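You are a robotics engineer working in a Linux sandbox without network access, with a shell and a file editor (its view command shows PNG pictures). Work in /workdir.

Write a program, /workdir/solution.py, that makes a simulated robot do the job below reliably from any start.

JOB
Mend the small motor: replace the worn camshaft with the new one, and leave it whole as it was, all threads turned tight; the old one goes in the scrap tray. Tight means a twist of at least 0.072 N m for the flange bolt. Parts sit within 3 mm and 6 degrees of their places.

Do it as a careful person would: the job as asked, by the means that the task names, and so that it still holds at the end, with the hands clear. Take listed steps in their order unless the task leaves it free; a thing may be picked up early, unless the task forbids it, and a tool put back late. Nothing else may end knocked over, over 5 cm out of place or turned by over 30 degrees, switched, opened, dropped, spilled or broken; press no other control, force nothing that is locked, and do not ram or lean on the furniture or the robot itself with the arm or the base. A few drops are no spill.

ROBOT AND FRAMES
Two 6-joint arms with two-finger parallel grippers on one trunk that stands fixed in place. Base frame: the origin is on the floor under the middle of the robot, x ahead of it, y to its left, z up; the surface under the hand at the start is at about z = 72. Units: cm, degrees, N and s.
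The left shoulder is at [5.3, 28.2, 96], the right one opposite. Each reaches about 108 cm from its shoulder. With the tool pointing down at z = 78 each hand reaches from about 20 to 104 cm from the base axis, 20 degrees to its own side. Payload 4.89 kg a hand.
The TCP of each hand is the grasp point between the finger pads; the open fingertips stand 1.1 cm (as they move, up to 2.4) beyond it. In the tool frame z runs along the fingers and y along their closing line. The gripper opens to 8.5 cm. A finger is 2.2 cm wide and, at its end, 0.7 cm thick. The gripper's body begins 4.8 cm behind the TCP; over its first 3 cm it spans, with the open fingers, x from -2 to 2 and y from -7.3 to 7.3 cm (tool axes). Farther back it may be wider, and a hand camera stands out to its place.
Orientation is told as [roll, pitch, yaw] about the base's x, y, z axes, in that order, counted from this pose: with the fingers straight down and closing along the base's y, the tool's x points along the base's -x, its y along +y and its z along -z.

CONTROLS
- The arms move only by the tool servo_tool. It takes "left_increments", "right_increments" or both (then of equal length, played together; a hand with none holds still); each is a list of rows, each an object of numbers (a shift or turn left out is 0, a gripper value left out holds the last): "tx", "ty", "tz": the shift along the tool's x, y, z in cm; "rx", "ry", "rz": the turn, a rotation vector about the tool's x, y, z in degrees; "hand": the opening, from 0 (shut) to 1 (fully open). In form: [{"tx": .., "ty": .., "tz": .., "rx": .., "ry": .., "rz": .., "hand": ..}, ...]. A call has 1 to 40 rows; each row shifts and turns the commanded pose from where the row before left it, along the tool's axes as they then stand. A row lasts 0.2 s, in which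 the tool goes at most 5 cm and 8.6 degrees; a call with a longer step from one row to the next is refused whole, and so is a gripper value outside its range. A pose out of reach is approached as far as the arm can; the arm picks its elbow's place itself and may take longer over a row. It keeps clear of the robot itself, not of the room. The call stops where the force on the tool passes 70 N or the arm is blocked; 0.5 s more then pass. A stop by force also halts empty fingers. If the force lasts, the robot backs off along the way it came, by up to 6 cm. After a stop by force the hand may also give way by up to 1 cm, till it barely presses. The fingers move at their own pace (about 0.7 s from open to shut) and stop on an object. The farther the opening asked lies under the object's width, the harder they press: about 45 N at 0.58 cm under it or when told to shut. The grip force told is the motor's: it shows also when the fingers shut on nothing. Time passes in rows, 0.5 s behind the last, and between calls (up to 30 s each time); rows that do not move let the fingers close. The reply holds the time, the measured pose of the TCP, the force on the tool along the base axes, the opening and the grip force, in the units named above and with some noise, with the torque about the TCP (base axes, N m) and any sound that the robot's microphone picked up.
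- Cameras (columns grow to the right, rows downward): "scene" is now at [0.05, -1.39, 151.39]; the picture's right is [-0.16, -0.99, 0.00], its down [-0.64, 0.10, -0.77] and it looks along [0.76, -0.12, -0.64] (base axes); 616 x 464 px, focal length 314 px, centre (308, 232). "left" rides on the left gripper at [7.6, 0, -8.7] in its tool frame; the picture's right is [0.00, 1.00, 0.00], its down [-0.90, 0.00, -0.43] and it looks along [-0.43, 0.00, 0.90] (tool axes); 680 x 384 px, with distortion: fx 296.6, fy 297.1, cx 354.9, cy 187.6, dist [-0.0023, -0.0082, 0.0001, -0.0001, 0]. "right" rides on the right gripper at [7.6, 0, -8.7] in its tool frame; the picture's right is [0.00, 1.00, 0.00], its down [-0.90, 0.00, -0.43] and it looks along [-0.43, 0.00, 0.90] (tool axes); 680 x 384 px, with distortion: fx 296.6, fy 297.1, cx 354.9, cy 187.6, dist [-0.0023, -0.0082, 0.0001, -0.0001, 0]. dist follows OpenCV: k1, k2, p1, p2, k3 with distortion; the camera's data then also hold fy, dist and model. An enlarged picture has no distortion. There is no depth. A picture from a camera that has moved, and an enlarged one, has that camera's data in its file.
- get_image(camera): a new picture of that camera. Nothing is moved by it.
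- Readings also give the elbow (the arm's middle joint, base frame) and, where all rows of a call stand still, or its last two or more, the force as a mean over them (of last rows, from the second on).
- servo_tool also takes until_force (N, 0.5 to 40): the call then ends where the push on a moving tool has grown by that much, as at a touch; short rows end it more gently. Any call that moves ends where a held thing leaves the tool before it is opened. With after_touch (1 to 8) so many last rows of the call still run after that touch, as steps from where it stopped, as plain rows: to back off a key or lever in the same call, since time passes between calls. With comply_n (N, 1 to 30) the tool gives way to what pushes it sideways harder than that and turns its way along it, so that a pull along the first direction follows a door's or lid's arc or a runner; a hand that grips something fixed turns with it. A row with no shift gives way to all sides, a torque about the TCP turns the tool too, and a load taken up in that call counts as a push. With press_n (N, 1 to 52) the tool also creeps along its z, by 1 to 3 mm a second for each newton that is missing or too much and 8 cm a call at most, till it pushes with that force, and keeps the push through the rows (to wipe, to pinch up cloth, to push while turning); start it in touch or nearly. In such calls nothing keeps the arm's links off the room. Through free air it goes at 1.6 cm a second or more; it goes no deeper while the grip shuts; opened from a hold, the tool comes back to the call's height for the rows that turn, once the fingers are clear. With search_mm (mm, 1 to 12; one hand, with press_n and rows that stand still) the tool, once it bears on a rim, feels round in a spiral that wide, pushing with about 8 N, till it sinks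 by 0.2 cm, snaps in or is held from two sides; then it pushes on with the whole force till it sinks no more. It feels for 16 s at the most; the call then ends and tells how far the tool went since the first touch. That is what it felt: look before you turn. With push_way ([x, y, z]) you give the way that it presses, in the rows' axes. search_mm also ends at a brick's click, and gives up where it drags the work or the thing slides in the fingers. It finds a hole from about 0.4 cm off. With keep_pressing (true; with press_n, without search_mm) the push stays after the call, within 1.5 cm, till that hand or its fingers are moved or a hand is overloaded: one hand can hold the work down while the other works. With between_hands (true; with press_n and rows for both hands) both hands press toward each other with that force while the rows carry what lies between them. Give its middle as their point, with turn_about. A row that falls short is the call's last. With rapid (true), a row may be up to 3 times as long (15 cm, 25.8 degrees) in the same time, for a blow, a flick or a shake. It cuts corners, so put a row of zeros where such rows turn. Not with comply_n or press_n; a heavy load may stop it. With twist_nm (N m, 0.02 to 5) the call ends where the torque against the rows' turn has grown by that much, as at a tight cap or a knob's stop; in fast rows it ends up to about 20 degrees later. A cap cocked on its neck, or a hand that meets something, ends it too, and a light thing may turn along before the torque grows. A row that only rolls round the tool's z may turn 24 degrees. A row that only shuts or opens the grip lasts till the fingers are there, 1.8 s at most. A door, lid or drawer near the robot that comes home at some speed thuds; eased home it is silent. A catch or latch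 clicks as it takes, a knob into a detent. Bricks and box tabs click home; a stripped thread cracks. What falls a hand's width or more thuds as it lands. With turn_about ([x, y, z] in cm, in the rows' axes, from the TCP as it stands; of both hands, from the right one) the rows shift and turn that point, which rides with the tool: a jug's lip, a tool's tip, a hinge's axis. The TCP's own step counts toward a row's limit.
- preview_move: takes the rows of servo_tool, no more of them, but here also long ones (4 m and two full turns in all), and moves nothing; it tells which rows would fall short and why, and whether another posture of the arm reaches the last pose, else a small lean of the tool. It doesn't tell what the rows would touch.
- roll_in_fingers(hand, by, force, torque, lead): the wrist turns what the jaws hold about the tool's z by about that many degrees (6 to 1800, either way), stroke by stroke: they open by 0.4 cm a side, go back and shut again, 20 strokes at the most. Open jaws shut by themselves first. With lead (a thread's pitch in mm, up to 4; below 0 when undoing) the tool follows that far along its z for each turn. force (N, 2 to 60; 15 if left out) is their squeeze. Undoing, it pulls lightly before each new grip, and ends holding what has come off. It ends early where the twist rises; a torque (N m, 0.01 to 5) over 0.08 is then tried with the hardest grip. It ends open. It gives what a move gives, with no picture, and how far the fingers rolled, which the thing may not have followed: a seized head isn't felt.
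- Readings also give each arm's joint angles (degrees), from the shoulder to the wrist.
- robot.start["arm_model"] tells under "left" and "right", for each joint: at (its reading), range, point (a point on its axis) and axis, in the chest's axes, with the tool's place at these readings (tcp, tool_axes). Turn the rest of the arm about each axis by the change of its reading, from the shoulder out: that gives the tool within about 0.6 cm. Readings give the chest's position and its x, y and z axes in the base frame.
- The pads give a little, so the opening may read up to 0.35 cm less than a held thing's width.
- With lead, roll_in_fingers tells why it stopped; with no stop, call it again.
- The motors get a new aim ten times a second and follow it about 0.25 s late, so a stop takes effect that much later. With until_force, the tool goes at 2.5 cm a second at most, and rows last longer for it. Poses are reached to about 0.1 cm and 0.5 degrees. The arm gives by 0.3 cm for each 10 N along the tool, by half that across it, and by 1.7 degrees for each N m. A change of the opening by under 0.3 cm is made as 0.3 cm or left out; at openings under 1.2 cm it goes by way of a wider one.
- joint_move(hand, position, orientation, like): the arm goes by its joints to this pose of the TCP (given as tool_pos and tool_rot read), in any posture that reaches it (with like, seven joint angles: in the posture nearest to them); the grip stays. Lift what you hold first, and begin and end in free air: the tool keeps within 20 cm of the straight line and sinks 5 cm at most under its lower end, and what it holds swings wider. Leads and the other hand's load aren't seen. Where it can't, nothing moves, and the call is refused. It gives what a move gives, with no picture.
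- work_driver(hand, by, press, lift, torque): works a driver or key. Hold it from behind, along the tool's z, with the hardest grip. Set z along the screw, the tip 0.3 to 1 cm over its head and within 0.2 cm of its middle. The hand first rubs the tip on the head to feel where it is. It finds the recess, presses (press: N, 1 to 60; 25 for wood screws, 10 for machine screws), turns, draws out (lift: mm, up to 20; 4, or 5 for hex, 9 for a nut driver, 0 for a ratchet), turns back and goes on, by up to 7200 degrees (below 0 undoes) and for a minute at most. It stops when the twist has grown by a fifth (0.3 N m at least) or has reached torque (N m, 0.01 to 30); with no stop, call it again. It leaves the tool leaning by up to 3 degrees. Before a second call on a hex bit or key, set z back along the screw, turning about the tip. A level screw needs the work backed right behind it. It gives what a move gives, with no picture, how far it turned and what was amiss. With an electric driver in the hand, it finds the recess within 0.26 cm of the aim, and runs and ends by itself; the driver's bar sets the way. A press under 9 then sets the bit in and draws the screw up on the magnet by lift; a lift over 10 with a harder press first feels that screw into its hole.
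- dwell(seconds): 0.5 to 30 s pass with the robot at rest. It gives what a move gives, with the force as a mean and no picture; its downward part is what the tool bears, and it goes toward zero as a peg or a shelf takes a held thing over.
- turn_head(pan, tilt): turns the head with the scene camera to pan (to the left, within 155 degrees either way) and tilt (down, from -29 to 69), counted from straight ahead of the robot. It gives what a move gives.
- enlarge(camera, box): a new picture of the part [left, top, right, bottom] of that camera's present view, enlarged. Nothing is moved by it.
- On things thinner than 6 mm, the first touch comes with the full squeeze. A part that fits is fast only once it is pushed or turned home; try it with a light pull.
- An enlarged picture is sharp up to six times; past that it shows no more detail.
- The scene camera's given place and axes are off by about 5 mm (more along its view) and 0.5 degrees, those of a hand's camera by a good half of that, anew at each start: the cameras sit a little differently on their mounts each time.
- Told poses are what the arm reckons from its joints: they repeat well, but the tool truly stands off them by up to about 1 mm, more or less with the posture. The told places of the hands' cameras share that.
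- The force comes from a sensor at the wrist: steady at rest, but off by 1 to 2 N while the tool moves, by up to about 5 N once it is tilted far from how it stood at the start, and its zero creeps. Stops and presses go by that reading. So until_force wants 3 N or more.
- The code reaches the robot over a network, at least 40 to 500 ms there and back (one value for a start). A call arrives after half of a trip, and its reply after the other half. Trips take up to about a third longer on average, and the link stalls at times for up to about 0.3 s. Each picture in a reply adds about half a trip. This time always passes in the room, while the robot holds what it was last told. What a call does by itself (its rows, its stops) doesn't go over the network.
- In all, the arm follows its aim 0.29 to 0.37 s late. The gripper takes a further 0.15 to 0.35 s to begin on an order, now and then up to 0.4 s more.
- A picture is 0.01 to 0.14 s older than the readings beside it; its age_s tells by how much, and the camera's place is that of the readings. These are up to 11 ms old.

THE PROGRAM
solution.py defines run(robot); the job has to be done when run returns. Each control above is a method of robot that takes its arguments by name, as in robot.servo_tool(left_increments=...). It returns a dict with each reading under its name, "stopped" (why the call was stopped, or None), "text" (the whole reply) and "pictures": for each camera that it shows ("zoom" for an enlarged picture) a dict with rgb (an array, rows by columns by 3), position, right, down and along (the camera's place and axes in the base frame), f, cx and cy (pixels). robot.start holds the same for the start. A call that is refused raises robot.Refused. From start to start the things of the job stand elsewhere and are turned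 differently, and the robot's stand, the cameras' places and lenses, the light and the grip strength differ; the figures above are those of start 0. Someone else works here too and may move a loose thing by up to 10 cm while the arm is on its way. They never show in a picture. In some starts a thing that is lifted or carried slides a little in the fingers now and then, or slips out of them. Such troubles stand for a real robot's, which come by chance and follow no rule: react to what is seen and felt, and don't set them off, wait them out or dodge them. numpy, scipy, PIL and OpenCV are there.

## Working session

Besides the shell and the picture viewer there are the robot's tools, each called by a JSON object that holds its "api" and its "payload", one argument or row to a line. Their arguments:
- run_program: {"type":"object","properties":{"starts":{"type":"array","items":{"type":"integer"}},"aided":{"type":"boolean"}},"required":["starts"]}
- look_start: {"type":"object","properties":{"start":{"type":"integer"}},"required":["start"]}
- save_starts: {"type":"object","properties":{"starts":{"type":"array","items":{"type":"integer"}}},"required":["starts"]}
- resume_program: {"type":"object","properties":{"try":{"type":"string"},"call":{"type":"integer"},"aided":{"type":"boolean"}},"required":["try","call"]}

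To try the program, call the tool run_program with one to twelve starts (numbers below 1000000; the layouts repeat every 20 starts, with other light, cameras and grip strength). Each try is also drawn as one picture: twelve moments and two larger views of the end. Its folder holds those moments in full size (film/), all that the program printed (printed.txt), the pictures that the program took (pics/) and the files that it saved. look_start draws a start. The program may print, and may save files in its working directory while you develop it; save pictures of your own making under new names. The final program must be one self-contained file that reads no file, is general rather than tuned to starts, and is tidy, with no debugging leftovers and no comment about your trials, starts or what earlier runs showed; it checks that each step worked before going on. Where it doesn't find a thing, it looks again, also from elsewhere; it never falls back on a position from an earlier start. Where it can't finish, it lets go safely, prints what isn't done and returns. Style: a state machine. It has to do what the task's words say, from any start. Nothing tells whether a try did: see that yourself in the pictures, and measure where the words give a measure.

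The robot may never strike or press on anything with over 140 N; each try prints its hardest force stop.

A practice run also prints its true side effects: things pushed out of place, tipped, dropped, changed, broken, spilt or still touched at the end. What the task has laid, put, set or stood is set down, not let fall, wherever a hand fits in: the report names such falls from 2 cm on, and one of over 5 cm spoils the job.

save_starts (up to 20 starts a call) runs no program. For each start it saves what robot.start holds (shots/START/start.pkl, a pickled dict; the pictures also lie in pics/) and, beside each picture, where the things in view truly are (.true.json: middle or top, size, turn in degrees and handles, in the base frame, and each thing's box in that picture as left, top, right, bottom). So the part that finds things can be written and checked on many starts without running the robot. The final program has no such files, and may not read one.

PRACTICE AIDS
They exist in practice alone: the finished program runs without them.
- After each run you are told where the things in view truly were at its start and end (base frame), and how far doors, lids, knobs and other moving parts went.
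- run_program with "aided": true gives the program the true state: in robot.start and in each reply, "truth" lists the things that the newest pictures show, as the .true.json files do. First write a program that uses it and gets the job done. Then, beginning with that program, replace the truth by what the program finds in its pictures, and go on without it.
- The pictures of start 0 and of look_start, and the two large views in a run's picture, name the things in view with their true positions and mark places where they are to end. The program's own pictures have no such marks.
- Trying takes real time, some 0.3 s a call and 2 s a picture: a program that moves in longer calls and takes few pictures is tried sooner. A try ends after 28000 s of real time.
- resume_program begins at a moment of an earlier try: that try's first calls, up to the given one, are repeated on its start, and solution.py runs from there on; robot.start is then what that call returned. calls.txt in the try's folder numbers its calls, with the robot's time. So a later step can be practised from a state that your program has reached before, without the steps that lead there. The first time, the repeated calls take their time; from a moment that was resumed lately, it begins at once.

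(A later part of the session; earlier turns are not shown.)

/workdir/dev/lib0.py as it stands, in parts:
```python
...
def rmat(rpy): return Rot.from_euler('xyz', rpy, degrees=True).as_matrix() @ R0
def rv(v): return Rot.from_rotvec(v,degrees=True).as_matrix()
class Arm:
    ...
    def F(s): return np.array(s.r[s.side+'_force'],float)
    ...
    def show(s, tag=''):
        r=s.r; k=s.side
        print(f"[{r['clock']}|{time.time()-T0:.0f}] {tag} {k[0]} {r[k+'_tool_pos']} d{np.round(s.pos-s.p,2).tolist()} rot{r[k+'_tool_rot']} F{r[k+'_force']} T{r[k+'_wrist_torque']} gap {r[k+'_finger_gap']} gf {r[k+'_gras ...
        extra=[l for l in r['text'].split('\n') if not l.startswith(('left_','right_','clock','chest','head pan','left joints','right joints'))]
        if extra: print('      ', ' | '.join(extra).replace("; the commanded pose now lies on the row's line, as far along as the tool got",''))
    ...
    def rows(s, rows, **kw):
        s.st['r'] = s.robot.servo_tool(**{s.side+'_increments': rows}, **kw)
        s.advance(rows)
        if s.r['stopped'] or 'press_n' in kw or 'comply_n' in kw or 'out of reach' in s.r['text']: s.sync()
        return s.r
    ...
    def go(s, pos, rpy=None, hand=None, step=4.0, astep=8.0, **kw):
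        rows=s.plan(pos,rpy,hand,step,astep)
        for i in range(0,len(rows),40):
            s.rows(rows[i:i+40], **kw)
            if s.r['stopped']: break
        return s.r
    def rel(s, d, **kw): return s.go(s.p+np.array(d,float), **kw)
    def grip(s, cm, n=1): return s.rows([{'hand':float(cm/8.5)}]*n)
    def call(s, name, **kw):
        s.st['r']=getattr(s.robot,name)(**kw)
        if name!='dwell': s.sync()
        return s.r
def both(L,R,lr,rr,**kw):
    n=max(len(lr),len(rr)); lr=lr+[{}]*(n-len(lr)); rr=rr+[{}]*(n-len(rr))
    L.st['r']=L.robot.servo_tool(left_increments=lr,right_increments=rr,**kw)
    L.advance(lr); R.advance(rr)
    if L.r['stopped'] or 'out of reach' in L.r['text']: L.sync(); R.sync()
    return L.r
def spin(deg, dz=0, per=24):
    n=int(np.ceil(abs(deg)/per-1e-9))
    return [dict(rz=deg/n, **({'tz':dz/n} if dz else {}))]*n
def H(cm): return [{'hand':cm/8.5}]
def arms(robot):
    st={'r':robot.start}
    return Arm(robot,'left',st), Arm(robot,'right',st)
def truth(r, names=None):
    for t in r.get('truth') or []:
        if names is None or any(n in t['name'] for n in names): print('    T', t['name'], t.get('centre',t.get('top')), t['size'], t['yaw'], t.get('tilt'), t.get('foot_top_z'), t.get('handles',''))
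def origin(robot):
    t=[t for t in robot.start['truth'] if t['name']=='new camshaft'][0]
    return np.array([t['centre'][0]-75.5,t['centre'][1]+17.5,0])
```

{"api": "run_program", "payload": {
  "starts": [0,1,2,3],
  "aided": true
}}

```text
start 0: the program ran to its end; ended at 15 s after 8 calls; force stops 0; side effects: none; picture: runs/005_start0/film.png
truly, at the start (base frame, cm): new camshaft middle [75.5, -17.5, 78.7], turned 10.0 degrees; side cover middle [80.4, 5.0, 87.4], turned -90.0 degrees; flange bolt middle [72.8, 12.6, 86.1], turned -90.0 degrees; flange bolt middle [76.5, -4.1, 86.1], turned -90.0 degrees; flange bolt middle [86.1, 14.1, 86.1], turned -90.0 degrees; scrap tray top [91.5, -23.2, 73.9], turned -90.0 degrees; small motor middle [81.5, 2.4, 82.7], turned -90.0 degrees
truly, at the end (base frame, cm): new camshaft middle [75.5, -17.5, 78.7], turned 10.0 degrees; side cover middle [80.4, 5.0, 87.4], turned -90.0 degrees; flange bolt middle [72.8, 12.6, 86.1], turned -90.0 degrees; flange bolt middle [76.5, -4.1, 86.1], turned -90.0 degrees; flange bolt middle [86.1, 14.1, 86.1], turned -90.0 degrees; scrap tray top [91.5, -23.2, 73.9], turned -90.0 degrees; small motor middle [81.5, 2.4, 82.7], turned -90.0 degrees
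T0 6487.751542329788
[3.7|2]  l [63.83 25.62 107.68] d[0.0 0.01 0.0] rot[0.0 0.0 0.0] F[0.1 0.0 0.0] T[-0.01 0.01 0.01] gap 8.51 gf 0.0 q3,6 84.7 2.9
[5.7|3]  l [63.82 25.62 107.68] d[-0.01 0.01 0.0] rot[-0.2 -0.1 -120.1] F[0.0 -0.7 0.4] T[0.1 -0.01 -0.01] gap 8.51 gf 0.1 q3,6 84.6 -117.2
[8.7|6]  l [63.83 25.63 107.63] d[0.0 0.02 0.05] rot[0.2 -0.2 120.1] F[-0.5 -0.2 0.0] T[0.03 -0.08 0.0] gap 8.51 gf 0.1 q3,6 84.5 123.1
refused row 1 steps farther than a row can; nothing moved
refused row 1 steps farther than a row can; nothing moved
[11.4|7]  l [63.84 25.63 107.64] d[0.01 0.02 0.06] rot[0.1 -0.2 119.9] F[-0.4 -0.3 -0.1] T[0.03 -0.06 -0.01] gap 2.04 gf 0.1 q3,6 84.5 122.8
[13.0|8]  l [63.84 25.63 107.64] d[0.01 0.02 0.06] rot[0.1 -0.2 119.9] F[-0.4 -0.2 0.2] T[0.02 -0.07 -0.01] gap 1.32 gf 0.0 q3,6 84.5 122.8
[14.5|9]  l [63.84 25.63 107.64] d[0.01 0.02 0.06] rot[0.1 -0.2 119.9] F[-0.4 -0.3 0.1] T[0.05 -0.06 -0.01] gap 2.04 gf 0.1 q3,6 84.5 122.8
T1 6497.188370227814

start 1: the program ran to its end; ended at 12 s after 8 calls; force stops 0; side effects: none; picture: runs/005_start1/film.png
truly, at the start (base frame, cm): new camshaft middle [65.5, -12.5, 78.7], turned 10.0 degrees; side cover middle [70.4, 10.0, 87.4], turned -90.0 degrees; flange bolt middle [62.8, 17.6, 86.1], turned -90.0 degrees; flange bolt middle [66.5, 0.9, 86.1], turned -90.0 degrees; flange bolt middle [78.0, 6.8, 86.1], turned -90.0 degrees; flange bolt middle [76.1, 19.1, 86.1], turned -90.0 degrees; scrap tray top [81.5, -18.2, 73.9], turned -90.0 degrees; small motor middle [71.5, 7.4, 82.7], turned -90.0 degrees; wire brush middle [74.0, -35.0, 74.0], turned -6.0 degrees; scrap tray middle [81.5, -18.2, 75.1], turned -90.0 degrees; engine board middle [76.5, 8.0, 74.4], turned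 -90.0 degrees; scrubbing brush middle [83.7, -48.0, 76.2], turned 5.0 degrees
truly, at the end (base frame, cm): new camshaft middle [65.5, -12.5, 78.7], turned 10.0 degrees; side cover middle [70.4, 10.0, 87.4], turned -90.0 degrees; flange bolt middle [62.8, 17.6, 86.1], turned -90.0 degrees; flange bolt middle [66.5, 0.9, 86.1], turned -90.0 degrees; flange bolt middle [78.0, 6.8, 86.1], turned -90.0 degrees; flange bolt middle [76.1, 19.1, 86.1], turned -90.0 degrees; scrap tray top [81.5, -18.2, 73.9], turned -90.0 degrees; small motor middle [71.5, 7.4, 82.7], turned -90.0 degrees; wire brush middle [74.0, -35.0, 74.0], turned -6.0 degrees; scrap tray middle [81.5, -18.2, 75.1], turned -90.0 degrees; engine board middle [76.5, 8.0, 74.4], turned -90.0 degrees; scrubbing brush middle [83.7, -48.0, 76.2], turned 5.0 degrees
T0 6489.145312070847
[3.6|2]  l [65.28 29.08 107.49] d[-0.01 0.01 0.0] rot[0.0 0.0 -0.1] F[-0.2 -0.1 -0.1] T[0.02 -0.03 0.0] gap 8.51 gf 0.3 q3,6 84.1 -0.5
[5.3|3]  l [65.29 29.08 107.49] d[0.0 0.01 0.0] rot[-0.1 -0.1 -120.2] F[0.3 0.3 0.5] T[-0.05 0.04 0.0] gap 8.51 gf 0.1 q3,6 83.9 -120.7
[8.0|5]  l [65.27 29.09 107.36] d[-0.02 0.02 -0.03] rot[0.1 -0.2 120.2] F[0.1 0.4 0.5] T[-0.07 0.02 0.0] gap 8.51 gf 0.1 q3,6 84.0 119.8
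refused row 1 steps farther than a row can; nothing moved
refused row 1 steps farther than a row can; nothing moved
[9.8|6]  l [65.28 29.09 107.36] d[-0.01 0.02 -0.03] rot[0.1 -0.2 120.0] F[0.0 0.2 0.5] T[-0.04 0.0 -0.01] gap 1.99 gf 0.1 q3,6 84.0 119.6
[11.0|7]  l [65.27 29.08 107.36] d[-0.02 0.01 -0.03] rot[0.1 -0.2 120.0] F[0.2 0.2 0.5] T[-0.04 0.01 0.0] gap 1.27 gf 0.0 q3,6 84.0 119.6
[12.3|8]  l [65.27 29.09 107.36] d[-0.02 0.02 -0.03] rot[0.1 -0.2 120.0] F[-0.2 0.2 0.8] T[-0.05 -0.03 0.0] gap 1.99 gf 0.0 q3,6 84.0 119.6
T1 6497.643236875534

start 2: the program ran to its end; ended at 12 s after 8 calls; force stops 0; side effects: none; picture: runs/005_start2/film.png
truly, at the start (base frame, cm): new camshaft middle [70.5, -17.5, 78.7], turned 10.0 degrees; side cover middle [75.4, 5.0, 87.4], turned -90.0 degrees; flange bolt middle [67.8, 12.6, 86.1], turned -90.0 degrees; flange bolt middle [71.5, -4.1, 86.1], turned -90.0 degrees; flange bolt middle [83.0, 1.8, 86.1], turned -90.0 degrees; flange bolt middle [81.1, 14.1, 86.1], turned -90.0 degrees; scrap tray top [86.5, -23.2, 73.9], turned -90.0 degrees; small motor middle [76.5, 2.4, 82.7], turned -90.0 degrees
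truly, at the end (base frame, cm): new camshaft middle [70.5, -17.5, 78.7], turned 10.0 degrees; side cover middle [75.4, 5.0, 87.4], turned -90.0 degrees; flange bolt middle [67.8, 12.6, 86.1], turned -90.0 degrees; flange bolt middle [71.5, -4.1, 86.1], turned -90.0 degrees; flange bolt middle [83.0, 1.8, 86.1], turned -90.0 degrees; flange bolt middle [81.1, 14.1, 86.1], turned -90.0 degrees; scrap tray top [86.5, -23.2, 73.9], turned -90.0 degrees; small motor middle [76.5, 2.4, 82.7], turned -90.0 degrees
T0 6488.5109984874725
[3.6|2]  l [55.15 26.15 109.97] d[-0.01 0.01 -0.01] rot[0.0 0.0 0.0] F[0.2 -0.2 0.0] T[0.02 0.02 0.0] gap 8.52 gf 0.0 q3,6 95.1 2.8
[5.3|3]  l [55.15 26.14 109.97] d[-0.01 0.0 -0.01] rot[-0.1 -0.1 -120.3] F[0.0 0.0 0.4] T[-0.01 -0.01 0.0] gap 8.52 gf 0.1 q3,6 95.0 -117.5
[7.9|5]  l [55.15 26.15 109.9] d[-0.01 0.01 0.02] rot[0.1 -0.2 120.1] F[0.3 0.1 0.4] T[-0.01 0.05 -0.01] gap 8.52 gf 0.1 q3,6 95.0 123.0
refused row 1 steps farther than a row can; nothing moved
refused row 1 steps farther than a row can; nothing moved
[9.8|7]  l [55.16 26.15 109.88] d[0.0 0.01 0.0] rot[0.1 -0.2 120.1] F[0.3 0.0 0.2] T[0.0 0.05 -0.01] gap 1.97 gf 0.1 q3,6 95.0 123.0
[11.1|8]  l [55.16 26.15 109.88] d[0.0 0.01 0.0] rot[0.1 -0.2 120.1] F[0.3 0.2 0.2] T[-0.02 0.04 -0.01] gap 1.25 gf 0.1 q3,6 95.0 123.0
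[12.3|9]  l [55.16 26.15 109.88] d[0.0 0.01 0.0] rot[0.1 -0.2 120.1] F[0.4 0.0 0.2] T[0.0 0.06 -0.02] gap 1.97 gf 0.1 q3,6 95.0 123.0
T1 6497.298765659332

start 3: the program ran to its end; ended at 15 s after 8 calls; force stops 0; side effects: none; picture: runs/005_start3/film.png
truly, at the start (base frame, cm): new camshaft middle [70.5, -17.5, 78.7], turned 10.0 degrees; side cover middle [75.4, 5.0, 87.4], turned -90.0 degrees; flange bolt middle [67.8, 12.6, 86.1], turned -90.0 degrees; flange bolt middle [71.5, -4.1, 86.1], turned -90.0 degrees; flange bolt middle [83.0, 1.8, 86.1], turned -90.0 degrees; flange bolt middle [81.1, 14.1, 86.1], turned -90.0 degrees; scrap tray top [86.5, -23.2, 73.9], turned -90.0 degrees; wire brush middle [79.0, -40.0, 74.0], turned -6.0 degrees; scrap tray middle [86.5, -23.2, 75.1], turned -90.0 degrees; scrubbing brush middle [88.7, -53.0, 76.2], turned 5.0 degrees; small motor middle [76.5, 2.4, 82.7], turned -90.0 degrees
truly, at the end (base frame, cm): new camshaft middle [70.5, -17.5, 78.7], turned 10.0 degrees; side cover middle [75.4, 5.0, 87.4], turned -90.0 degrees; flange bolt middle [67.8, 12.6, 86.1], turned -90.0 degrees; flange bolt middle [71.5, -4.1, 86.1], turned -90.0 degrees; flange bolt middle [83.0, 1.8, 86.1], turned -90.0 degrees; flange bolt middle [81.1, 14.1, 86.1], turned -90.0 degrees; scrap tray top [86.5, -23.2, 73.9], turned -90.0 degrees; wire brush middle [79.0, -40.0, 74.0], turned -6.0 degrees; scrap tray middle [86.5, -23.2, 75.1], turned -90.0 degrees; scrubbing brush middle [88.7, -53.0, 76.2], turned 5.0 degrees; small motor middle [76.5, 2.4, 82.7], turned -90.0 degrees
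T0 6485.515648603439
[3.8|2]  l [52.67 18.97 112.5] d[0.0 0.02 0.01] rot[-0.1 0.1 0.1] F[0.1 0.0 -0.4] T[0.0 0.01 0.0] gap 8.51 gf 0.0 q3,6 91.0 11.4
[5.8|3]  l [52.67 18.96 112.5] d[0.0 0.01 0.01] rot[-0.2 -0.2 -119.9] F[0.4 0.2 0.3] T[-0.06 0.06 0.01] gap 8.51 gf 0.0 q3,6 90.9 -108.7
[8.9|6]  l [52.66 18.96 112.44] d[-0.01 0.01 0.05] rot[0.2 -0.2 120.5] F[0.0 0.4 0.3] T[-0.07 0.01 0.02] gap 8.51 gf 0.0 q3,6 90.9 131.8
refused row 1 steps farther than a row can; nothing moved
refused row 1 steps farther than a row can; nothing moved
[11.6|7]  l [52.66 18.95 112.44] d[-0.01 0.0 0.05] rot[0.2 -0.2 120.2] F[-0.1 0.3 0.2] T[-0.06 -0.01 0.02] gap 2.05 gf 0.0 q3,6 90.9 131.6
[13.3|9]  l [52.66 18.95 112.44] d[-0.01 0.0 0.05] rot[0.2 -0.2 120.2] F[0.0 0.2 0.3] T[-0.04 0.0 0.02] gap 1.31 gf 0.2 q3,6 90.9 131.6
[14.8|9]  l [52.66 18.95 112.44] d[-0.01 0.0 0.05] rot[0.2 -0.2 120.2] F[0.3 0.1 0.1] T[-0.03 0.05 0.02] gap 2.05 gf 0.1 q3,6 90.9 131.6
T1 6494.93261551857
```

```bash
cd /workdir; grep -H "^T[01]" runs/*/printed.txt
```

```text
runs/005_start0/printed.txt:T0 6487.751542329788
runs/005_start0/printed.txt:T1 6497.188370227814
runs/005_start1/printed.txt:T0 6489.145312070847
runs/005_start1/printed.txt:T1 6497.643236875534
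runs/005_start2/printed.txt:T0 6488.5109984874725
runs/005_start2/printed.txt:T1 6497.298765659332
runs/005_start3/printed.txt:T0 6485.515648603439
runs/005_start3/printed.txt:T1 6494.93261551857
```

```bash
cd /workdir; python3 - <<'EOF' >> dev/lib0.py
import pickle
print("STARTS=",[pickle.load(open(f'shots/{s}/start.pkl','rb'))['left_tool_pos'] for s in range(20)])
print('''def layout(robot): return int(np.argmin(np.linalg.norm(np.array(STARTS)-robot.start['left_tool_pos'],axis=1)))
BOLT={'A':(72.8,12.65),'B':(76.5,-4.1),'C':(88.0,1.8),'D':(86.1,14.1)}
def zoomat(robot, cam, pic, P, w):
    d=np.array(P)-pic['position']; z=d@pic['along']
    u=pic['cx']+pic['f']*(d@pic['right'])/z; v=pic['cy']+pic['f']*(d@pic['down'])/z
    Hh,W=pic['rgb'].shape[:2]; h=w*Hh/W
    u=np.clip(u,w/2,W-w/2); v=np.clip(v,h/2,Hh-h/2)
    return robot.enlarge(camera=cam,box=[int(u-w/2),int(v-h/2),int(u+w/2),int(v+h/2)])
def scene(robot,P,w=100): return zoomat(robot,'scene',robot.start['pictures']['scene'],P,w)
def near(robot,a): return robot.enlarge(camera=a.side, box=[245,130,465,280])
def leanR(a, P, deg):
    sh=np.array([6,42 if a.side=='left' else -42]); d=np.array(P[:2])-sh; r=np.linalg.norm(d)
    ang=np.arctan2(d[1],d[0])+(1 if a.side=='left' else -1)*np.arcsin(13.3/r)
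    return rv(deg*np.array([np.sin(ang),-np.cos(ang),0]))
def room(a):
    q=a.q[6] if a.side=='left' else -a.q[6]
    return q
''')
EOF
cat > dev/e4.py <<'EOF'
def tb(r,P):
    for t in r.get('truth') or []:
        if 'bolt' in t['name'] and np.linalg.norm(np.array(t['centre'][:2])-P[:2])<2: print('       bolt',t['centre'],t['yaw'],t['tilt'],t['foot_top_z'])
def multi(L,R,d,**kw):
    if len(d)==2: return both(L,R,d[L],d[R],**kw)
    (a,rows),=d.items(); return a.rows(rows,**kw)
def unscrew(robot,L,R,jobs,lean=0):
    for a,P in jobs.items():
        Q=leanR(a,P,lean)@rmat([0,0,-30]); 
        tip=np.array([P[0],P[1],88.0])
        a.go(tip-Q[:,2]*2.4+[-3,0,5],leanR(a,P,lean*2)@rmat([0,0,-30]),hand=2.2)
        a.go(tip-Q[:,2]*2.4+[0,0,1.0],leanR(a,P,lean*1.3)@rmat([0,0,-30])); a.show('above')
        a.go(tip-Q[:,2]*2.4,Q); a.show('at')
    multi(L,R,{a:spin(120) for a in jobs})
    multi(L,R,{a:H(0.6)+spin(room(a)-150,(room(a)-150)/360*0.125)+[{'tz':-0.2}] for a in jobs})
    act=dict(jobs)
    for k in range(14):
        for a,P in list(act.items()):
            a.show('stroke %d'%k); tb(a.r,P)
            if k>3 and a.F[2]>-2: print('free',a.side); del act[a]
        if not act: break
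        multi(L,R,{a:H(2.0)+spin(300,0.2)+H(0.6)+spin(-300,-0.104)+[{'tz':-0.2}] for a in act})
def screw(robot,a,P):
    for k in range(14):
        a.rows(H(2.0)+spin(room(a)-150)+H(0.6)); a.show('grip')
        a.rows([{'tz':0.1}]+spin(300,0.104),twist_nm=0.06); a.show('in %d'%k); tb(a.r,P)
        if a.r['stopped']: break
        a.rows([{'tz':-0.1}])
    a.call('dwell',seconds=0.5); a.show()
    for k in range(6):
        a.rows([{'rz':2},{},{},{}]); a.show('more'); tb(a.r,P)
        if abs(a.r[a.side+'_wrist_torque'][2])>0.3: break
    a.grip(2.0); a.show(); near(robot,a)
def run(robot):
    L,R=arms(robot); o=origin(robot); s=layout(robot)
    B={k:np.array([*v,88.0])+o for k,v in BOLT.items()}
    if s==1:
        P=B['A']; robot.get_image(camera='scene')
        unscrew(robot,L,R,{L:P})
        L.rel([0,0,5],step=0.5,until_force=8); L.show('lift'); near(robot,L); tb(scene(robot,P+[0,0,2],50),P)
        L.rel([0,0,-5.3],step=0.5,until_force=4); L.show('lower'); tb(L.r,P)
        screw(robot,L,P)
    elif s==0:
        P=B['C']
        L.go([78,8,102]); robot.get_image(camera='left')
        unscrew(robot,L,R,{L:P},lean=2.5); near(robot,L)
        screw(robot,L,P)
    else:
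        robot.get_image(camera='scene')
        for pl,pr in ('AC','DB'):
            unscrew(robot,L,R,{L:B[pl],R:B[pr]})
            robot.get_image(camera='scene')
            multi(L,R,{a:[{'tz':0.2}]+H(2.2)+[{'tz':-3}]*3 for a in (L,R)})
            truth(scene(robot,o+[80,5,88]),['bolt','cover'])
            R.rel([-8,-8,0])
        R.go(o+[70,-25,100],[0,0,0])
        L.go(o+[80.5,7,98],[0,0,0],hand=6.5); robot.get_image(camera='left')
        L.go(o+[80.5,7,94],[0,0,0]); robot.get_image(camera='left')
EOF
cat dev/lib0.py dev/e4.py > solution.py
cat > dev/cam.py <<'EOF'
import json, cv2, numpy as np
def load(path):
    p=json.load(open(path.replace('.png','')+'.json'))
    for k in ('position','right','down','along'): p[k]=np.array(p[k],float)
    p['rgb']=cv2.imread(path.replace('.png','')+'.png')[:,:,::-1].copy()
    return p
def ray(p,u,v):
    d=p['along']+p['right']*(u-p['cx'])/p['f']+p['down']*(v-p['cy'])/p.get('fy',p['f'])
    return d/np.linalg.norm(d)
def onz(p,u,v,z):
    d=ray(p,u,v); return p['position']+d*(z-p['position'][2])/d[2]
def tri(obs):
    A=np.zeros((3,3)); b=np.zeros(3)
    for p,u,v in obs:
        d=ray(p,u,v); M=np.eye(3)-np.outer(d,d); A+=M; b+=M@p['position']
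    return np.linalg.solve(A,b)
def proj(p,P):
    d=np.asarray(P,float)-p['position']; z=d@p['along']; x=d@p['right']/z; y=d@p['down']/z
    if p.get('dist') is not None:
        k1,k2,p1,p2,k3=p['dist']; r2=x*x+y*y; s=1+k1*r2+k2*r2*r2+k3*r2**3
        x,y=x*s+2*p1*x*y+p2*(r2+2*x*x), y*s+p1*(r2+2*y*y)+2*p2*x*y
    return np.stack([p['cx']+p['f']*x,p['cy']+p.get('fy',p['f'])*y],-1)
def rect(p,c,z,half,res=0.03,grid=1):
    # top view: x up, y left
    n=int(2*half/res); t=(np.arange(n)-(n-1)/2)*res
    X,Y=np.meshgrid(c[0]-t,c[1]-t,indexing='ij')
    uv=proj(p,np.stack([X,Y,np.full_like(X,z)],-1)).astype(np.float32)-0.5
    im=cv2.remap(p['rgb'],uv[...,0],uv[...,1],cv2.INTER_CUBIC)[:,:,::-1].copy()
    if grid:
        for x in np.arange(np.ceil((c[0]-half)/grid)*grid,c[0]+half,grid):
            i=int(round((c[0]-x)/res+(n-1)/2)); cv2.putText(im,'%g'%round(x,2),(0,i+4),0,0.35,(255,0,0),1)
            for y in np.arange(np.ceil((c[1]-half)/grid)*grid,c[1]+half,grid):
                j=int(round((c[1]-y)/res+(n-1)/2)); cv2.circle(im,(j,i),1,(255,0,0),-1); cv2.putText(im,'%g'%round(y,2),(j-8,10),0,0.35,(255,0,0),1)
    return im
EOF
python3 - <<'EOF'
import sys; sys.path.insert(0,'dev')
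from cam import *
a=load('runs/003_start0/pics/002_left'); b=load('runs/003_start0/pics/008_left'); z=load('runs/003_start0/pics/005_zoom'); s=load('runs/002_start0/pics/002_zoom')
print('boss',tri([(z,305,727-385),(s,210,137)]), onz(z,305,727-385,88.8), onz(b,1031-680,495-385,88.8))
print('boltA',tri([(z,466,548-385),(s,94,229)]),onz(z,466,548-385,88.6))
print('cam boss',tri([(z,196,699-385),(s,289,146)]))
print('oil',tri([(z,407,645-385),(s,137,166)]))
r=load('runs/003_start0/pics/010_left')
for u in (261,313,364,416): print(onz(r,u,950-770,76.9))
r=load('runs/003_start0/pics/018_zoom'); print(onz(r,730-680,1367-1155,76.0), onz(r,1063-680,1465-1155,83.5))
EOF
```

```text
boss [79.96402231  5.75221742 88.27175721] [79.84312681  5.77504467 88.8       ] [79.82902541  5.7665386  88.8       ]
boltA [72.51525862 12.46780332 88.21566628] [72.53993501 12.34628983 88.6       ]
cam boss [78.77265193  0.95029559 87.89562935]
oil [76.28759663  9.96576366 89.53324664]
[97.11911401 20.29493832 76.9       ]
[97.11655956 24.46700654 76.9       ]
[97.11405872 28.55152391 76.9       ]
[97.1115134  32.70868764 76.9       ]
[ 75.59785141 -25.99259104  76.        ] [ 75.7709685  -17.03140078  83.5       ]
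```

```bash
cd /workdir; python3 - <<'EOF'
s=open('dev/e4.py').read()
s=s[:s.index("        L.go(o+[80.5,7,98]")]
s+='''        L.go(o+[80.05,6.03,98],[0,0,0],hand=5.6); robot.get_image(camera='left')
        L.go(o+[80.05,6.03,91],[0,0,0]); near(robot,L)
        L.rel([0,0,-2.5],step=0.1,until_force=3); L.show('touch')
        L.rel([0,0,0.35]); L.grip(0); L.show('gripped'); near(robot,L)
        for k in range(4):
            L.rel([0,0,0.4],step=0.2,until_force=20); L.show('lift'); truth(L.r,['cover'])
            if L.F[2]<-35: break
        scene(robot,o+[80,5,88])
        if L.F[2]<-20 or L.gap<3:
            L.grip(6); L.rel([0,0,6]); return
        L.rel([0,0,7],step=0.4,until_force=12); L.show('lift'); truth(scene(robot,o+[80,5,90]),['bolt','cover'])
        if L.r['stopped']: return
        L.rel([0,21.5,0],step=2); L.show(); truth(scene(robot,o+[80,15,90],160),['bolt','cover'])
        L.rel([0,0,-15],step=2)
        L.rel([0,0,-6],step=0.25,until_force=8); L.show('down'); L.grip(5.6); L.rel([0,0,10]); L.rel([-10,10,10])
        truth(scene(robot,o+[80,26,76]),['bolt','cover'])
        truth(scene(robot,o+[80,4,85],70))
        R.go(o+[79,1,98]); truth(robot.get_image(camera='right')); robot.enlarge(camera='right',box=[215,50,495,210])
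        R.go(o+[83,1,95]); robot.enlarge(camera='right',box=[215,10,495,170])
'''
open('dev/e4.py','w').write(s)
EOF
cat dev/lib0.py dev/e4.py > solution.py; python3 -m pyflakes solution.py
```

```text
python3.13: No module named pyflakes
```

{"api": "run_program", "payload": {
  "starts": [0,1,2],
  "aided": true
}}

```text
start 0: the program crashed; ended at 75 s after 15 calls; force stops 0; side effects: cc bolt3 is still touched; picture: runs/006_start0/film.png
truly, at the start (base frame, cm): new camshaft middle [75.5, -17.5, 78.7], turned 10.0 degrees; side cover middle [80.4, 5.0, 87.4], turned -90.0 degrees; flange bolt middle [72.8, 12.6, 86.1], turned -90.0 degrees; flange bolt middle [76.5, -4.1, 86.1], turned -90.0 degrees; flange bolt middle [86.1, 14.1, 86.1], turned -90.0 degrees; scrap tray top [91.5, -23.2, 73.9], turned -90.0 degrees; small motor middle [81.5, 2.4, 82.7], turned -90.0 degrees
truly, at the end (base frame, cm): new camshaft middle [75.5, -17.5, 78.7], turned 10.0 degrees; side cover middle [80.4, 5.0, 87.4], turned -90.0 degrees; flange bolt middle [72.8, 12.6, 86.1], turned -90.0 degrees; flange bolt middle [76.5, -4.1, 86.1], turned -90.0 degrees; flange bolt middle [88.0, 1.8, 87.1], turned 132.0 degrees; flange bolt middle [86.1, 14.1, 86.1], turned -90.0 degrees; scrap tray top [91.5, -23.2, 73.9], turned -90.0 degrees; small motor middle [81.5, 2.4, 82.7], turned -90.0 degrees; engine board middle [86.5, 3.0, 74.4], turned -90.0 degrees; scrap tray middle [91.5, -23.2, 75.1], turned -90.0 degrees; camshaft leaflet middle [119.4, -2.9, 85.3], turned -86.0 degrees
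.04 0.05 0.02] rot[0.5 -3.5 -30.0] F[0.0 -0.1 0.0] T[0.01 -0.01 0.01] gap 2.24 gf 0.0 q3,6 15.5 -12.4
[7.0|5] at l [87.82 1.82 90.38] d[-0.08 -0.01 -0.02] rot[0.7 -2.3 -30.0] F[-0.3 0.0 -0.1] T[0.01 -0.05 -0.01] gap 2.24 gf 0.0 q3,6 12.7 -12.3
[13.9|25] stroke 0 l [87.88 1.83 90.5] d[-0.01 -0.01 -0.2] rot[-1.2 2.0 132.3] F[-2.5 0.8 -5.2] T[0.02 -0.05 -0.02] gap 1.2 gf 37.2 q3,6 11.3 150.0
       bolt [88.0, 1.8, 86.2] -168.0 0 [83.8, 88.7]
[22.3|49] stroke 1 l [87.88 1.83 90.54] d[-0.0 -0.01 -0.26] rot[-1.1 2.0 132.4] F[-0.3 -0.6 -4.1] T[0.17 -0.07 0.01] gap 1.2 gf 38.0 q3,6 11.1 150.1
       bolt [88.0, 1.8, 86.3] 132.0 0 [83.9, 88.8]
[30.7|76] stroke 2 l [87.86 1.85 90.62] d[-0.02 0.01 -0.28] rot[-1.2 2.2 132.4] F[-0.6 -0.2 -4.7] T[0.05 -0.05 -0.01] gap 1.2 gf 38.8 q3,6 12.3 150.0
       bolt [88.0, 1.8, 86.5] 72.0 0 [84.0, 88.9]
[39.5|105] stroke 3 l [87.86 1.83 90.7] d[-0.01 -0.01 -0.31] rot[-1.3 2.1 132.4] F[0.1 -0.2 -5.2] T[-0.04 -0.03 -0.02] gap 1.2 gf 38.2 q3,6 11.6 150.1
       bolt [88.0, 1.8, 86.6] 12.0 0 [84.1, 89.0]
[47.9|130] stroke 4 l [87.89 1.83 90.78] d[0.02 -0.01 -0.33] rot[-1.1 2.0 132.5] F[-0.2 -0.6 -3.5] T[0.12 -0.11 -0.02] gap 1.2 gf 38.5 q3,6 10.1 150.2
       bolt [88.0, 1.8, 86.7] -47.0 0 [84.2, 89.1]
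[56.5|156] stroke 5 l [87.89 1.83 90.83] d[0.02 -0.01 -0.38] rot[-1.2 2.0 132.2] F[-0.1 0.5 -4.4] T[-0.01 0.05 -0.01] gap 1.2 gf 38.4 q3,6 10.2 149.9
       bolt [88.0, 1.8, 86.8] -108.0 0 [84.3, 89.2]
[65.4|184] stroke 6 l [87.84 1.86 90.91] d[-0.02 0.02 -0.41] rot[-1.4 2.0 132.3] F[0.0 -0.3 -4.3] T[0.03 -0.02 -0.03] gap 1.2 gf 38.0 q3,6 10.9 150.1
       bolt [88.0, 1.8, 86.9] -168.0 0 [84.4, 89.3]
[73.9|204] stroke 7 l [87.83 1.88 91.14] d[-0.03 0.03 -0.28] rot[-1.2 2.1 132.3] F[-0.7 -0.4 -0.2] T[0.05 -0.09 0.01] gap 1.2 gf 38.3 q3,6 10.7 150.0
       bolt [88.0, 1.8, 87.1] 132.0 2 [84.6, 89.6]
free left
Traceback (most recent call last):
  File "solution.py", line 149, in run
    screw(robot,L,P)
    ~~~~~^^^^^^^^^^^
  File "solution.py", line 127, in screw
    a.rows(H(2.0)+spin(room(a)-150)+H(0.6)); a.show('grip')
                  ~~~~^^^^^^^^^^^^^
  File "solution.py", line 73, in spin
    return [dict(rz=deg/n, **({'tz':dz/n} if dz else {}))]*n
                    ~~~^~
ZeroDivisionError: float division by zero

start 1: the program ran to its end; ended at 90 s after 28 calls; force stops 0; side effects: none; picture: runs/006_start1/film.png
truly, at the start (base frame, cm): new camshaft middle [65.5, -12.5, 78.7], turned 10.0 degrees; side cover middle [70.4, 10.0, 87.4], turned -90.0 degrees; flange bolt middle [62.8, 17.6, 86.1], turned -90.0 degrees; flange bolt middle [66.5, 0.9, 86.1], turned -90.0 degrees; flange bolt middle [78.0, 6.8, 86.1], turned -90.0 degrees; flange bolt middle [76.1, 19.1, 86.1], turned -90.0 degrees; scrap tray top [81.5, -18.2, 73.9], turned -90.0 degrees; small motor middle [71.5, 7.4, 82.7], turned -90.0 degrees; wire brush middle [74.0, -35.0, 74.0], turned -6.0 degrees; scrap tray middle [81.5, -18.2, 75.1], turned -90.0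 degrees; engine board middle [76.5, 8.0, 74.4], turned -90.0 degrees; scrubbing brush middle [83.7, -48.0, 76.2], turned 5.0 degrees
truly, at the end (base frame, cm): new camshaft middle [65.5, -12.5, 78.7], turned 10.0 degrees; side cover middle [70.4, 10.0, 87.4], turned -90.0 degrees; flange bolt middle [62.8, 17.6, 86.8], turned -122.0 degrees; flange bolt middle [66.5, 0.9, 86.1], turned -90.0 degrees; flange bolt middle [78.0, 6.8, 86.1], turned -90.0 degrees; flange bolt middle [76.1, 19.1, 86.1], turned -90.0 degrees; scrap tray top [81.5, -18.2, 73.9], turned -90.0 degrees; small motor middle [71.5, 7.4, 82.7], turned -90.0 degrees; engine board middle [76.5, 8.0, 74.4], turned -90.0 degrees; wire brush middle [74.0, -35.0, 74.0], turned -6.0 degrees; scrap tray middle [81.5, -18.2, 75.1], turned -90.0 degrees; scrubbing brush middle [83.7, -48.0, 76.2], turned 5.0 degrees
 F[0.6 0.3 -0.7] T[-0.06 0.08 0.0] gap 1.2 gf 31.2 q3,6 97.6 150.3
       bolt [62.8, 17.7, 87.1] 140.0 0 [84.6, 89.6]
free left
[69.0|130] lift l [62.79 17.61 96.16] d[-0.01 -0.04 -0.27] rot[0.1 0.2 139.5] F[-0.4 0.4 -0.9] T[-0.07 -0.05 -0.01] gap 1.2 gf 31.2 q3,6 93.9 150.2
       bolt [62.7, 17.7, 92.1] 140.0 0 [89.6, 94.5]
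[72.6|136] lower l [62.86 17.61 91.01] d[0.0 0.0 0.0] rot[0.0 0.2 139.5] F[-0.1 -0.1 0.5] T[0.0 -0.04 0.0] gap 1.2 gf 31.0 q3,6 97.7 150.2
       stopped in row 11 (left hand): the force on the tool changed by as much as was asked
       bolt [62.8, 17.6, 86.9] 140.0 0 [84.4, 89.3]
[75.5|142] grip l [62.81 17.66 91.01] d[-0.05 0.05 0.0] rot[0.2 0.2 139.5] F[-0.3 -0.2 0.5] T[-0.01 -0.02 0.0] gap 1.2 gf 27.0 q3,6 97.7 150.1
[79.2|153] in 0 l [62.77 17.62 90.91] d[0.0 0.0 0.0] rot[0.2 0.2 -110.0] F[0.9 -0.1 0.5] T[-0.01 0.05 -0.01] gap 1.2 gf 27.9 q3,6 97.8 -99.3
       stopped in row 14 (left hand): the torque grew by the amount asked; the commanded pose is now the measured one
       bolt [62.8, 17.6, 86.8] -110.0 0 [84.4, 89.3]
[80.2|156]  l [62.77 17.62 90.91] d[0.0 0.0 0.0] rot[0.2 0.2 -110.0] F[0.6 -0.4 0.4] T[0.04 0.06 0.01] gap 1.2 gf 27.9 q3,6 97.8 -99.2
[81.7|160] more l [62.77 17.62 90.91] d[0.0 0.0 0.0] rot[0.2 0.2 -112.2] F[0.4 -0.1 0.4] T[0.0 0.08 0.01] gap 1.2 gf 28.1 q3,6 97.8 -101.5
       bolt [62.8, 17.6, 86.8] -112.0 0 [84.4, 89.3]
[83.2|163] more l [62.77 17.62 90.91] d[0.0 0.0 0.0] rot[0.2 0.2 -114.1] F[0.5 0.1 -0.1] T[-0.02 0.06 0.01] gap 1.2 gf 27.4 q3,6 97.8 -103.4
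       bolt [62.8, 17.6, 86.8] -114.0 0 [84.4, 89.3]
[84.6|167] more l [62.77 17.62 90.91] d[0.0 0.0 0.0] rot[0.2 0.2 -116.1] F[0.3 -0.1 0.2] T[0.02 0.05 0.01] gap 1.2 gf 27.3 q3,6 97.8 -105.4
       bolt [62.8, 17.6, 86.8] -116.0 0 [84.4, 89.3]
[86.1|171] more l [62.77 17.62 90.91] d[0.0 0.0 0.0] rot[0.2 0.2 -118.2] F[0.2 0.0 0.1] T[0.0 0.04 0.02] gap 1.2 gf 27.8 q3,6 97.8 -107.5
       bolt [62.8, 17.6, 86.8] -118.0 0 [84.4, 89.3]
[87.6|175] more l [62.76 17.62 90.91] d[-0.01 0.0 0.0] rot[0.2 0.2 -119.9] F[0.6 0.3 -0.2] T[-0.04 0.1 0.0] gap 1.2 gf 28.0 q3,6 97.8 -109.2
       bolt [62.8, 17.6, 86.8] -120.0 0 [84.4, 89.3]
[89.0|179] more l [62.76 17.62 90.91] d[-0.01 0.0 0.0] rot[0.2 0.2 -122.0] F[-1.0 0.6 -0.1] T[-0.09 -0.11 0.0] gap 1.2 gf 27.6 q3,6 97.8 -111.3
       bolt [62.8, 17.6, 86.8] -122.0 0 [84.4, 89.3]
[90.3|181]  l [62.77 17.62 90.91] d[0.0 0.0 0.0] rot[0.2 0.2 -122.0] F[-1.1 0.6 0.2] T[-0.09 -0.14 0.0] gap 1.99 gf 0.1 q3,6 97.8 -111.3

start 2: the program ran to its end; ended at 180 s after 55 calls; force stops 0; side effects: none; picture: runs/006_start2/film.png
truly, at the start (base frame, cm): new camshaft middle [70.5, -17.5, 78.7], turned 10.0 degrees; side cover middle [75.4, 5.0, 87.4], turned -90.0 degrees; flange bolt middle [67.8, 12.6, 86.1], turned -90.0 degrees; flange bolt middle [71.5, -4.1, 86.1], turned -90.0 degrees; flange bolt middle [83.0, 1.8, 86.1], turned -90.0 degrees; flange bolt middle [81.1, 14.1, 86.1], turned -90.0 degrees; scrap tray top [86.5, -23.2, 73.9], turned -90.0 degrees; small motor middle [76.5, 2.4, 82.7], turned -90.0 degrees
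truly, at the end (base frame, cm): new camshaft middle [70.5, -17.5, 78.7], turned 10.0 degrees; side cover middle [75.4, 5.0, 87.4], turned -90.0 degrees; flange bolt middle [67.8, 12.7, 86.9], turned 135.0 degrees; flange bolt middle [71.6, -4.1, 86.1], turned -90.0 degrees; flange bolt middle [83.0, 1.8, 86.9], turned 171.0 degrees; flange bolt middle [81.1, 14.1, 86.9], turned 140.0 degrees; scrap tray top [86.5, -23.2, 73.9], turned -90.0 degrees; small motor middle [76.5, 2.4, 82.7], turned -90.0 degrees; engine board middle [81.5, 3.0, 74.4], turned -90.0 degrees; scrap tray middle [86.5, -23.2, 75.1], turned -90.0 degrees; wire brush middle [79.0, -40.0, 74.0], turned -6.0 degrees; camshaft leaflet middle [111.7, -0.1, 85.3], turned -94.0 degrees; scrubbing brush middle [88.7, -53.0, 76.2], turned 5.0 degrees
t [81.1, 14.1, 86.7] -40.0 0 [84.2, 89.1]
[125.5|282] stroke 4 r [73.83 -5.67 98.19] d[-0.06 -0.02 -0.1] rot[0.3 0.4 168.5] F[-0.1 0.1 -0.6] T[-0.03 -0.01 0.0] gap 0.6 gf 0.1 q3,6 59.9 -150.3
       bolt [71.5, -4.1, 86.1] -90.0 0 [83.7, 88.6]
free right
[133.6|294] stroke 5 l [81.13 14.0 90.88] d[0.03 -0.1 -0.34] rot[0.1 0.1 139.9] F[2.4 -3.1 -3.6] T[-0.01 0.03 0.01] gap 1.2 gf 22.8 q3,6 57.6 150.6
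       bolt [81.1, 14.1, 86.8] -100.0 0 [84.3, 89.2]
[141.7|307] stroke 6 l [81.16 13.99 90.96] d[0.06 -0.11 -0.36] rot[0.0 0.2 139.7] F[1.4 -3.4 -3.7] T[0.07 -0.07 -0.03] gap 1.2 gf 27.1 q3,6 57.7 150.5
       bolt [81.1, 14.1, 86.9] -160.0 0 [84.4, 89.3]
[149.8|319] stroke 7 l [81.14 14.06 91.21] d[0.04 -0.04 -0.22] rot[-0.1 0.1 139.8] F[1.3 -1.4 -0.7] T[-0.15 0.03 -0.02] gap 1.2 gf 22.8 q3,6 57.5 150.5
       bolt [81.1, 14.1, 87.1] 140.0 1 [84.7, 89.6]
free left
    T side cover [75.4, 5.0, 87.4] [20.0, 17.1, 5.2] -90.0 0 [84.8, 90.0] 
    T flange bolt [67.8, 12.7, 86.9] [1.7, 1.7, 4.9] 135.0 0 [84.4, 89.3] 
    T flange bolt [71.6, -4.1, 86.1] [1.7, 1.7, 4.9] -90.0 0 [83.7, 88.6] 
    T flange bolt [83.0, 1.8, 86.9] [1.7, 1.7, 4.9] 171.0 0 [84.4, 89.3] 
    T flange bolt [81.1, 14.1, 86.9] [1.7, 1.7, 4.9] 140.0 0 [84.4, 89.3] 
[167.9|334] touch l [75.11 6.01 89.79] d[0.0 0.0 0.0] rot[-0.1 -0.1 0.3] F[0.1 -0.4 1.1] T[0.04 0.02 0.01] gap 5.59 gf 0.1 q3,6 64.6 17.9
       stopped in row 14 (left hand): the force on the tool changed by as much as was asked
[170.6|343] gripped l [75.1 5.98 90.1] d[-0.01 -0.03 -0.04] rot[-0.2 -0.1 0.3] F[0.3 -1.2 1.3] T[0.7 0.08 0.09] gap 4.8 gf 45.3 q3,6 64.4 17.9
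[172.1|348] lift l [75.1 5.97 90.13] d[-0.01 -0.04 -0.41] rot[-0.2 -0.1 0.3] F[-0.3 -0.7 -10.0] T[-0.02 -0.09 -0.01] gap 4.8 gf 45.7 q3,6 64.4 17.9
    T side cover [75.4, 5.0, 87.4] [20.0, 17.1, 5.2] -90.0 0 [84.8, 90.1] 
[173.4|351] lift l [75.09 5.93 90.2] d[-0.02 -0.08 -0.74] rot[0.2 -0.1 0.4] F[0.6 -4.3 -17.1] T[0.23 -0.12 0.03] gap 4.8 gf 46.0 q3,6 64.2 18.1
    T side cover [75.4, 5.0, 87.5] [20.0, 17.1, 5.2] -90.0 1 [84.8, 90.2] 
[174.7|353] lift l [75.07 5.92 90.24] d[-0.04 -0.09 -1.1] rot[0.3 0.0 0.4] F[2.0 -4.7 -23.7] T[0.24 -0.11 0.04] gap 4.8 gf 45.4 q3,6 64.1 18.2
    T side cover [75.4, 5.0, 87.5] [20.0, 17.1, 5.2] -90.0 1 [84.8, 90.3] 
[175.9|356] lift l [75.07 5.92 90.25] d[-0.04 -0.09 -1.49] rot[0.2 0.2 0.4] F[3.9 -5.1 -31.4] T[0.15 -0.05 0.02] gap 4.8 gf 45.7 q3,6 63.9 18.1
    T side cover [75.4, 5.0, 87.5] [20.0, 17.1, 5.2] -90.0 1 [84.8, 90.3]
```

```bash
cd /workdir; cut -c1-220 runs/006_start1/printed.txt
```

```text
[2.9|2] above l [62.79 17.63 91.4] d[-0.01 -0.02 0.0] rot[0.0 0.0 -29.8] F[-0.4 0.0 1.3] T[-0.01 -0.04 0.0] gap 2.2 gf 0.0 q3,6 97.3 -19.1
[3.8|3] at l [62.82 17.64 90.38] d[0.02 -0.01 -0.02] rot[0.0 0.0 -29.9] F[0.3 -0.7 1.3] T[0.08 0.05 0.0] gap 2.2 gf 0.1 q3,6 98.0 -19.2
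[9.7|17] stroke 0 l [62.81 17.62 90.46] d[0.01 -0.03 -0.24] rot[-0.1 -0.1 139.6] F[0.6 0.5 -4.9] T[-0.11 -0.03 0.0] gap 1.2 gf 27.3 q3,6 97.9 150.4
       bolt [62.8, 17.6, 86.2] -161.0 0 [83.8, 88.7]
[17.8|32] stroke 1 l [62.82 17.63 90.54] d[0.02 -0.02 -0.26] rot[-0.1 -0.2 139.8] F[0.9 -0.1 -5.3] T[-0.02 -0.02 0.01] gap 1.2 gf 31.0 q3,6 97.8 150.5
       bolt [62.8, 17.6, 86.3] 139.0 0 [83.9, 88.8]
[25.9|47] stroke 2 l [62.81 17.66 90.64] d[0.01 0.01 -0.27] rot[0.0 -0.1 139.5] F[0.5 -0.3 -5.3] T[-0.01 -0.02 0.01] gap 1.2 gf 30.3 q3,6 97.8 150.2
       bolt [62.8, 17.6, 86.5] 79.0 0 [84.0, 88.9]
[34.0|62] stroke 3 l [62.82 17.65 90.72] d[0.02 0.0 -0.29] rot[0.2 0.0 139.8] F[0.9 -0.4 -5.5] T[0.02 0.01 0.01] gap 1.2 gf 27.7 q3,6 97.7 150.4
       bolt [62.8, 17.6, 86.6] 19.0 0 [84.1, 89.0]
[41.9|78] stroke 4 l [62.82 17.63 90.75] d[0.02 -0.02 -0.37] rot[-0.1 -0.1 139.8] F[1.1 0.9 -5.7] T[-0.14 0.02 0.0] gap 1.2 gf 30.7 q3,6 97.7 150.6
       bolt [62.8, 17.6, 86.7] -40.0 0 [84.2, 89.1]
[49.9|94] stroke 5 l [62.85 17.61 90.85] d[0.05 -0.04 -0.37] rot[-0.1 -0.1 139.5] F[1.5 0.4 -5.8] T[-0.08 0.06 0.0] gap 1.2 gf 27.6 q3,6 97.6 150.3
       bolt [62.8, 17.6, 86.8] -101.0 0 [84.3, 89.2]
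[58.2|110] stroke 6 l [62.82 17.62 90.96] d[0.02 -0.03 -0.36] rot[-0.1 -0.2 139.6] F[1.1 0.6 -5.3] T[-0.12 0.04 0.01] gap 1.2 gf 31.0 q3,6 97.5 150.3
       bolt [62.8, 17.6, 86.9] -161.0 0 [84.4, 89.3]
[66.3|126] stroke 7 l [62.81 17.62 91.16] d[0.01 -0.03 -0.27] rot[0.0 0.2 139.6] F[0.6 0.3 -0.7] T[-0.06 0.08 0.0] gap 1.2 gf 31.2 q3,6 97.6 150.3
       bolt [62.8, 17.7, 87.1] 140.0 0 [84.6, 89.6]
free left
[69.0|130] lift l [62.79 17.61 96.16] d[-0.01 -0.04 -0.27] rot[0.1 0.2 139.5] F[-0.4 0.4 -0.9] T[-0.07 -0.05 -0.01] gap 1.2 gf 31.2 q3,6 93.9 150.2
       bolt [62.7, 17.7, 92.1] 140.0 0 [89.6, 94.5]
[72.6|136] lower l [62.86 17.61 91.01] d[0.0 0.0 0.0] rot[0.0 0.2 139.5] F[-0.1 -0.1 0.5] T[0.0 -0.04 0.0] gap 1.2 gf 31.0 q3,6 97.7 150.2
       stopped in row 11 (left hand): the force on the tool changed by as much as was asked
       bolt [62.8, 17.6, 86.9] 140.0 0 [84.4, 89.3]
[75.5|142] grip l [62.81 17.66 91.01] d[-0.05 0.05 0.0] rot[0.2 0.2 139.5] F[-0.3 -0.2 0.5] T[-0.01 -0.02 0.0] gap 1.2 gf 27.0 q3,6 97.7 150.1
[79.2|153] in 0 l [62.77 17.62 90.91] d[0.0 0.0 0.0] rot[0.2 0.2 -110.0] F[0.9 -0.1 0.5] T[-0.01 0.05 -0.01] gap 1.2 gf 27.9 q3,6 97.8 -99.3
       stopped in row 14 (left hand): the torque grew by the amount asked; the commanded pose is now the measured one
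       bolt [62.8, 17.6, 86.8] -110.0 0 [84.4, 89.3]
[80.2|156]  l [62.77 17.62 90.91] d[0.0 0.0 0.0] rot[0.2 0.2 -110.0] F[0.6 -0.4 0.4] T[0.04 0.06 0.01] gap 1.2 gf 27.9 q3,6 97.8 -99.2
[81.7|160] more l [62.77 17.62 90.91] d[0.0 0.0 0.0] rot[0.2 0.2 -112.2] F[0.4 -0.1 0.4] T[0.0 0.08 0.01] gap 1.2 gf 28.1 q3,6 97.8 -101.5
       bolt [62.8, 17.6, 86.8] -112.0 0 [84.4, 89.3]
[83.2|163] more l [62.77 17.62 90.91] d[0.0 0.0 0.0] rot[0.2 0.2 -114.1] F[0.5 0.1 -0.1] T[-0.02 0.06 0.01] gap 1.2 gf 27.4 q3,6 97.8 -103.4
       bolt [62.8, 17.6, 86.8] -114.0 0 [84.4, 89.3]
[84.6|167] more l [62.77 17.62 90.91] d[0.0 0.0 0.0] rot[0.2 0.2 -116.1] F[0.3 -0.1 0.2] T[0.02 0.05 0.01] gap 1.2 gf 27.3 q3,6 97.8 -105.4
       bolt [62.8, 17.6, 86.8] -116.0 0 [84.4, 89.3]
[86.1|171] more l [62.77 17.62 90.91] d[0.0 0.0 0.0] rot[0.2 0.2 -118.2] F[0.2 0.0 0.1] T[0.0 0.04 0.02] gap 1.2 gf 27.8 q3,6 97.8 -107.5
       bolt [62.8, 17.6, 86.8] -118.0 0 [84.4, 89.3]
[87.6|175] more l [62.76 17.62 90.91] d[-0.01 0.0 0.0] rot[0.2 0.2 -119.9] F[0.6 0.3 -0.2] T[-0.04 0.1 0.0] gap 1.2 gf 28.0 q3,6 97.8 -109.2
       bolt [62.8, 17.6, 86.8] -120.0 0 [84.4, 89.3]
[89.0|179] more l [62.76 17.62 90.91] d[-0.01 0.0 0.0] rot[0.2 0.2 -122.0] F[-1.0 0.6 -0.1] T[-0.09 -0.11 0.0] gap 1.2 gf 27.6 q3,6 97.8 -111.3
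       bolt [62.8, 17.6, 86.8] -122.0 0 [84.4, 89.3]
[90.3|181]  l [62.77 17.62 90.91] d[0.0 0.0 0.0] rot[0.2 0.2 -122.0] F[-1.1 0.6 0.2] T[-0.09 -0.14 0.0] gap 1.99 gf 0.1 q3,6 97.8 -111.3
```

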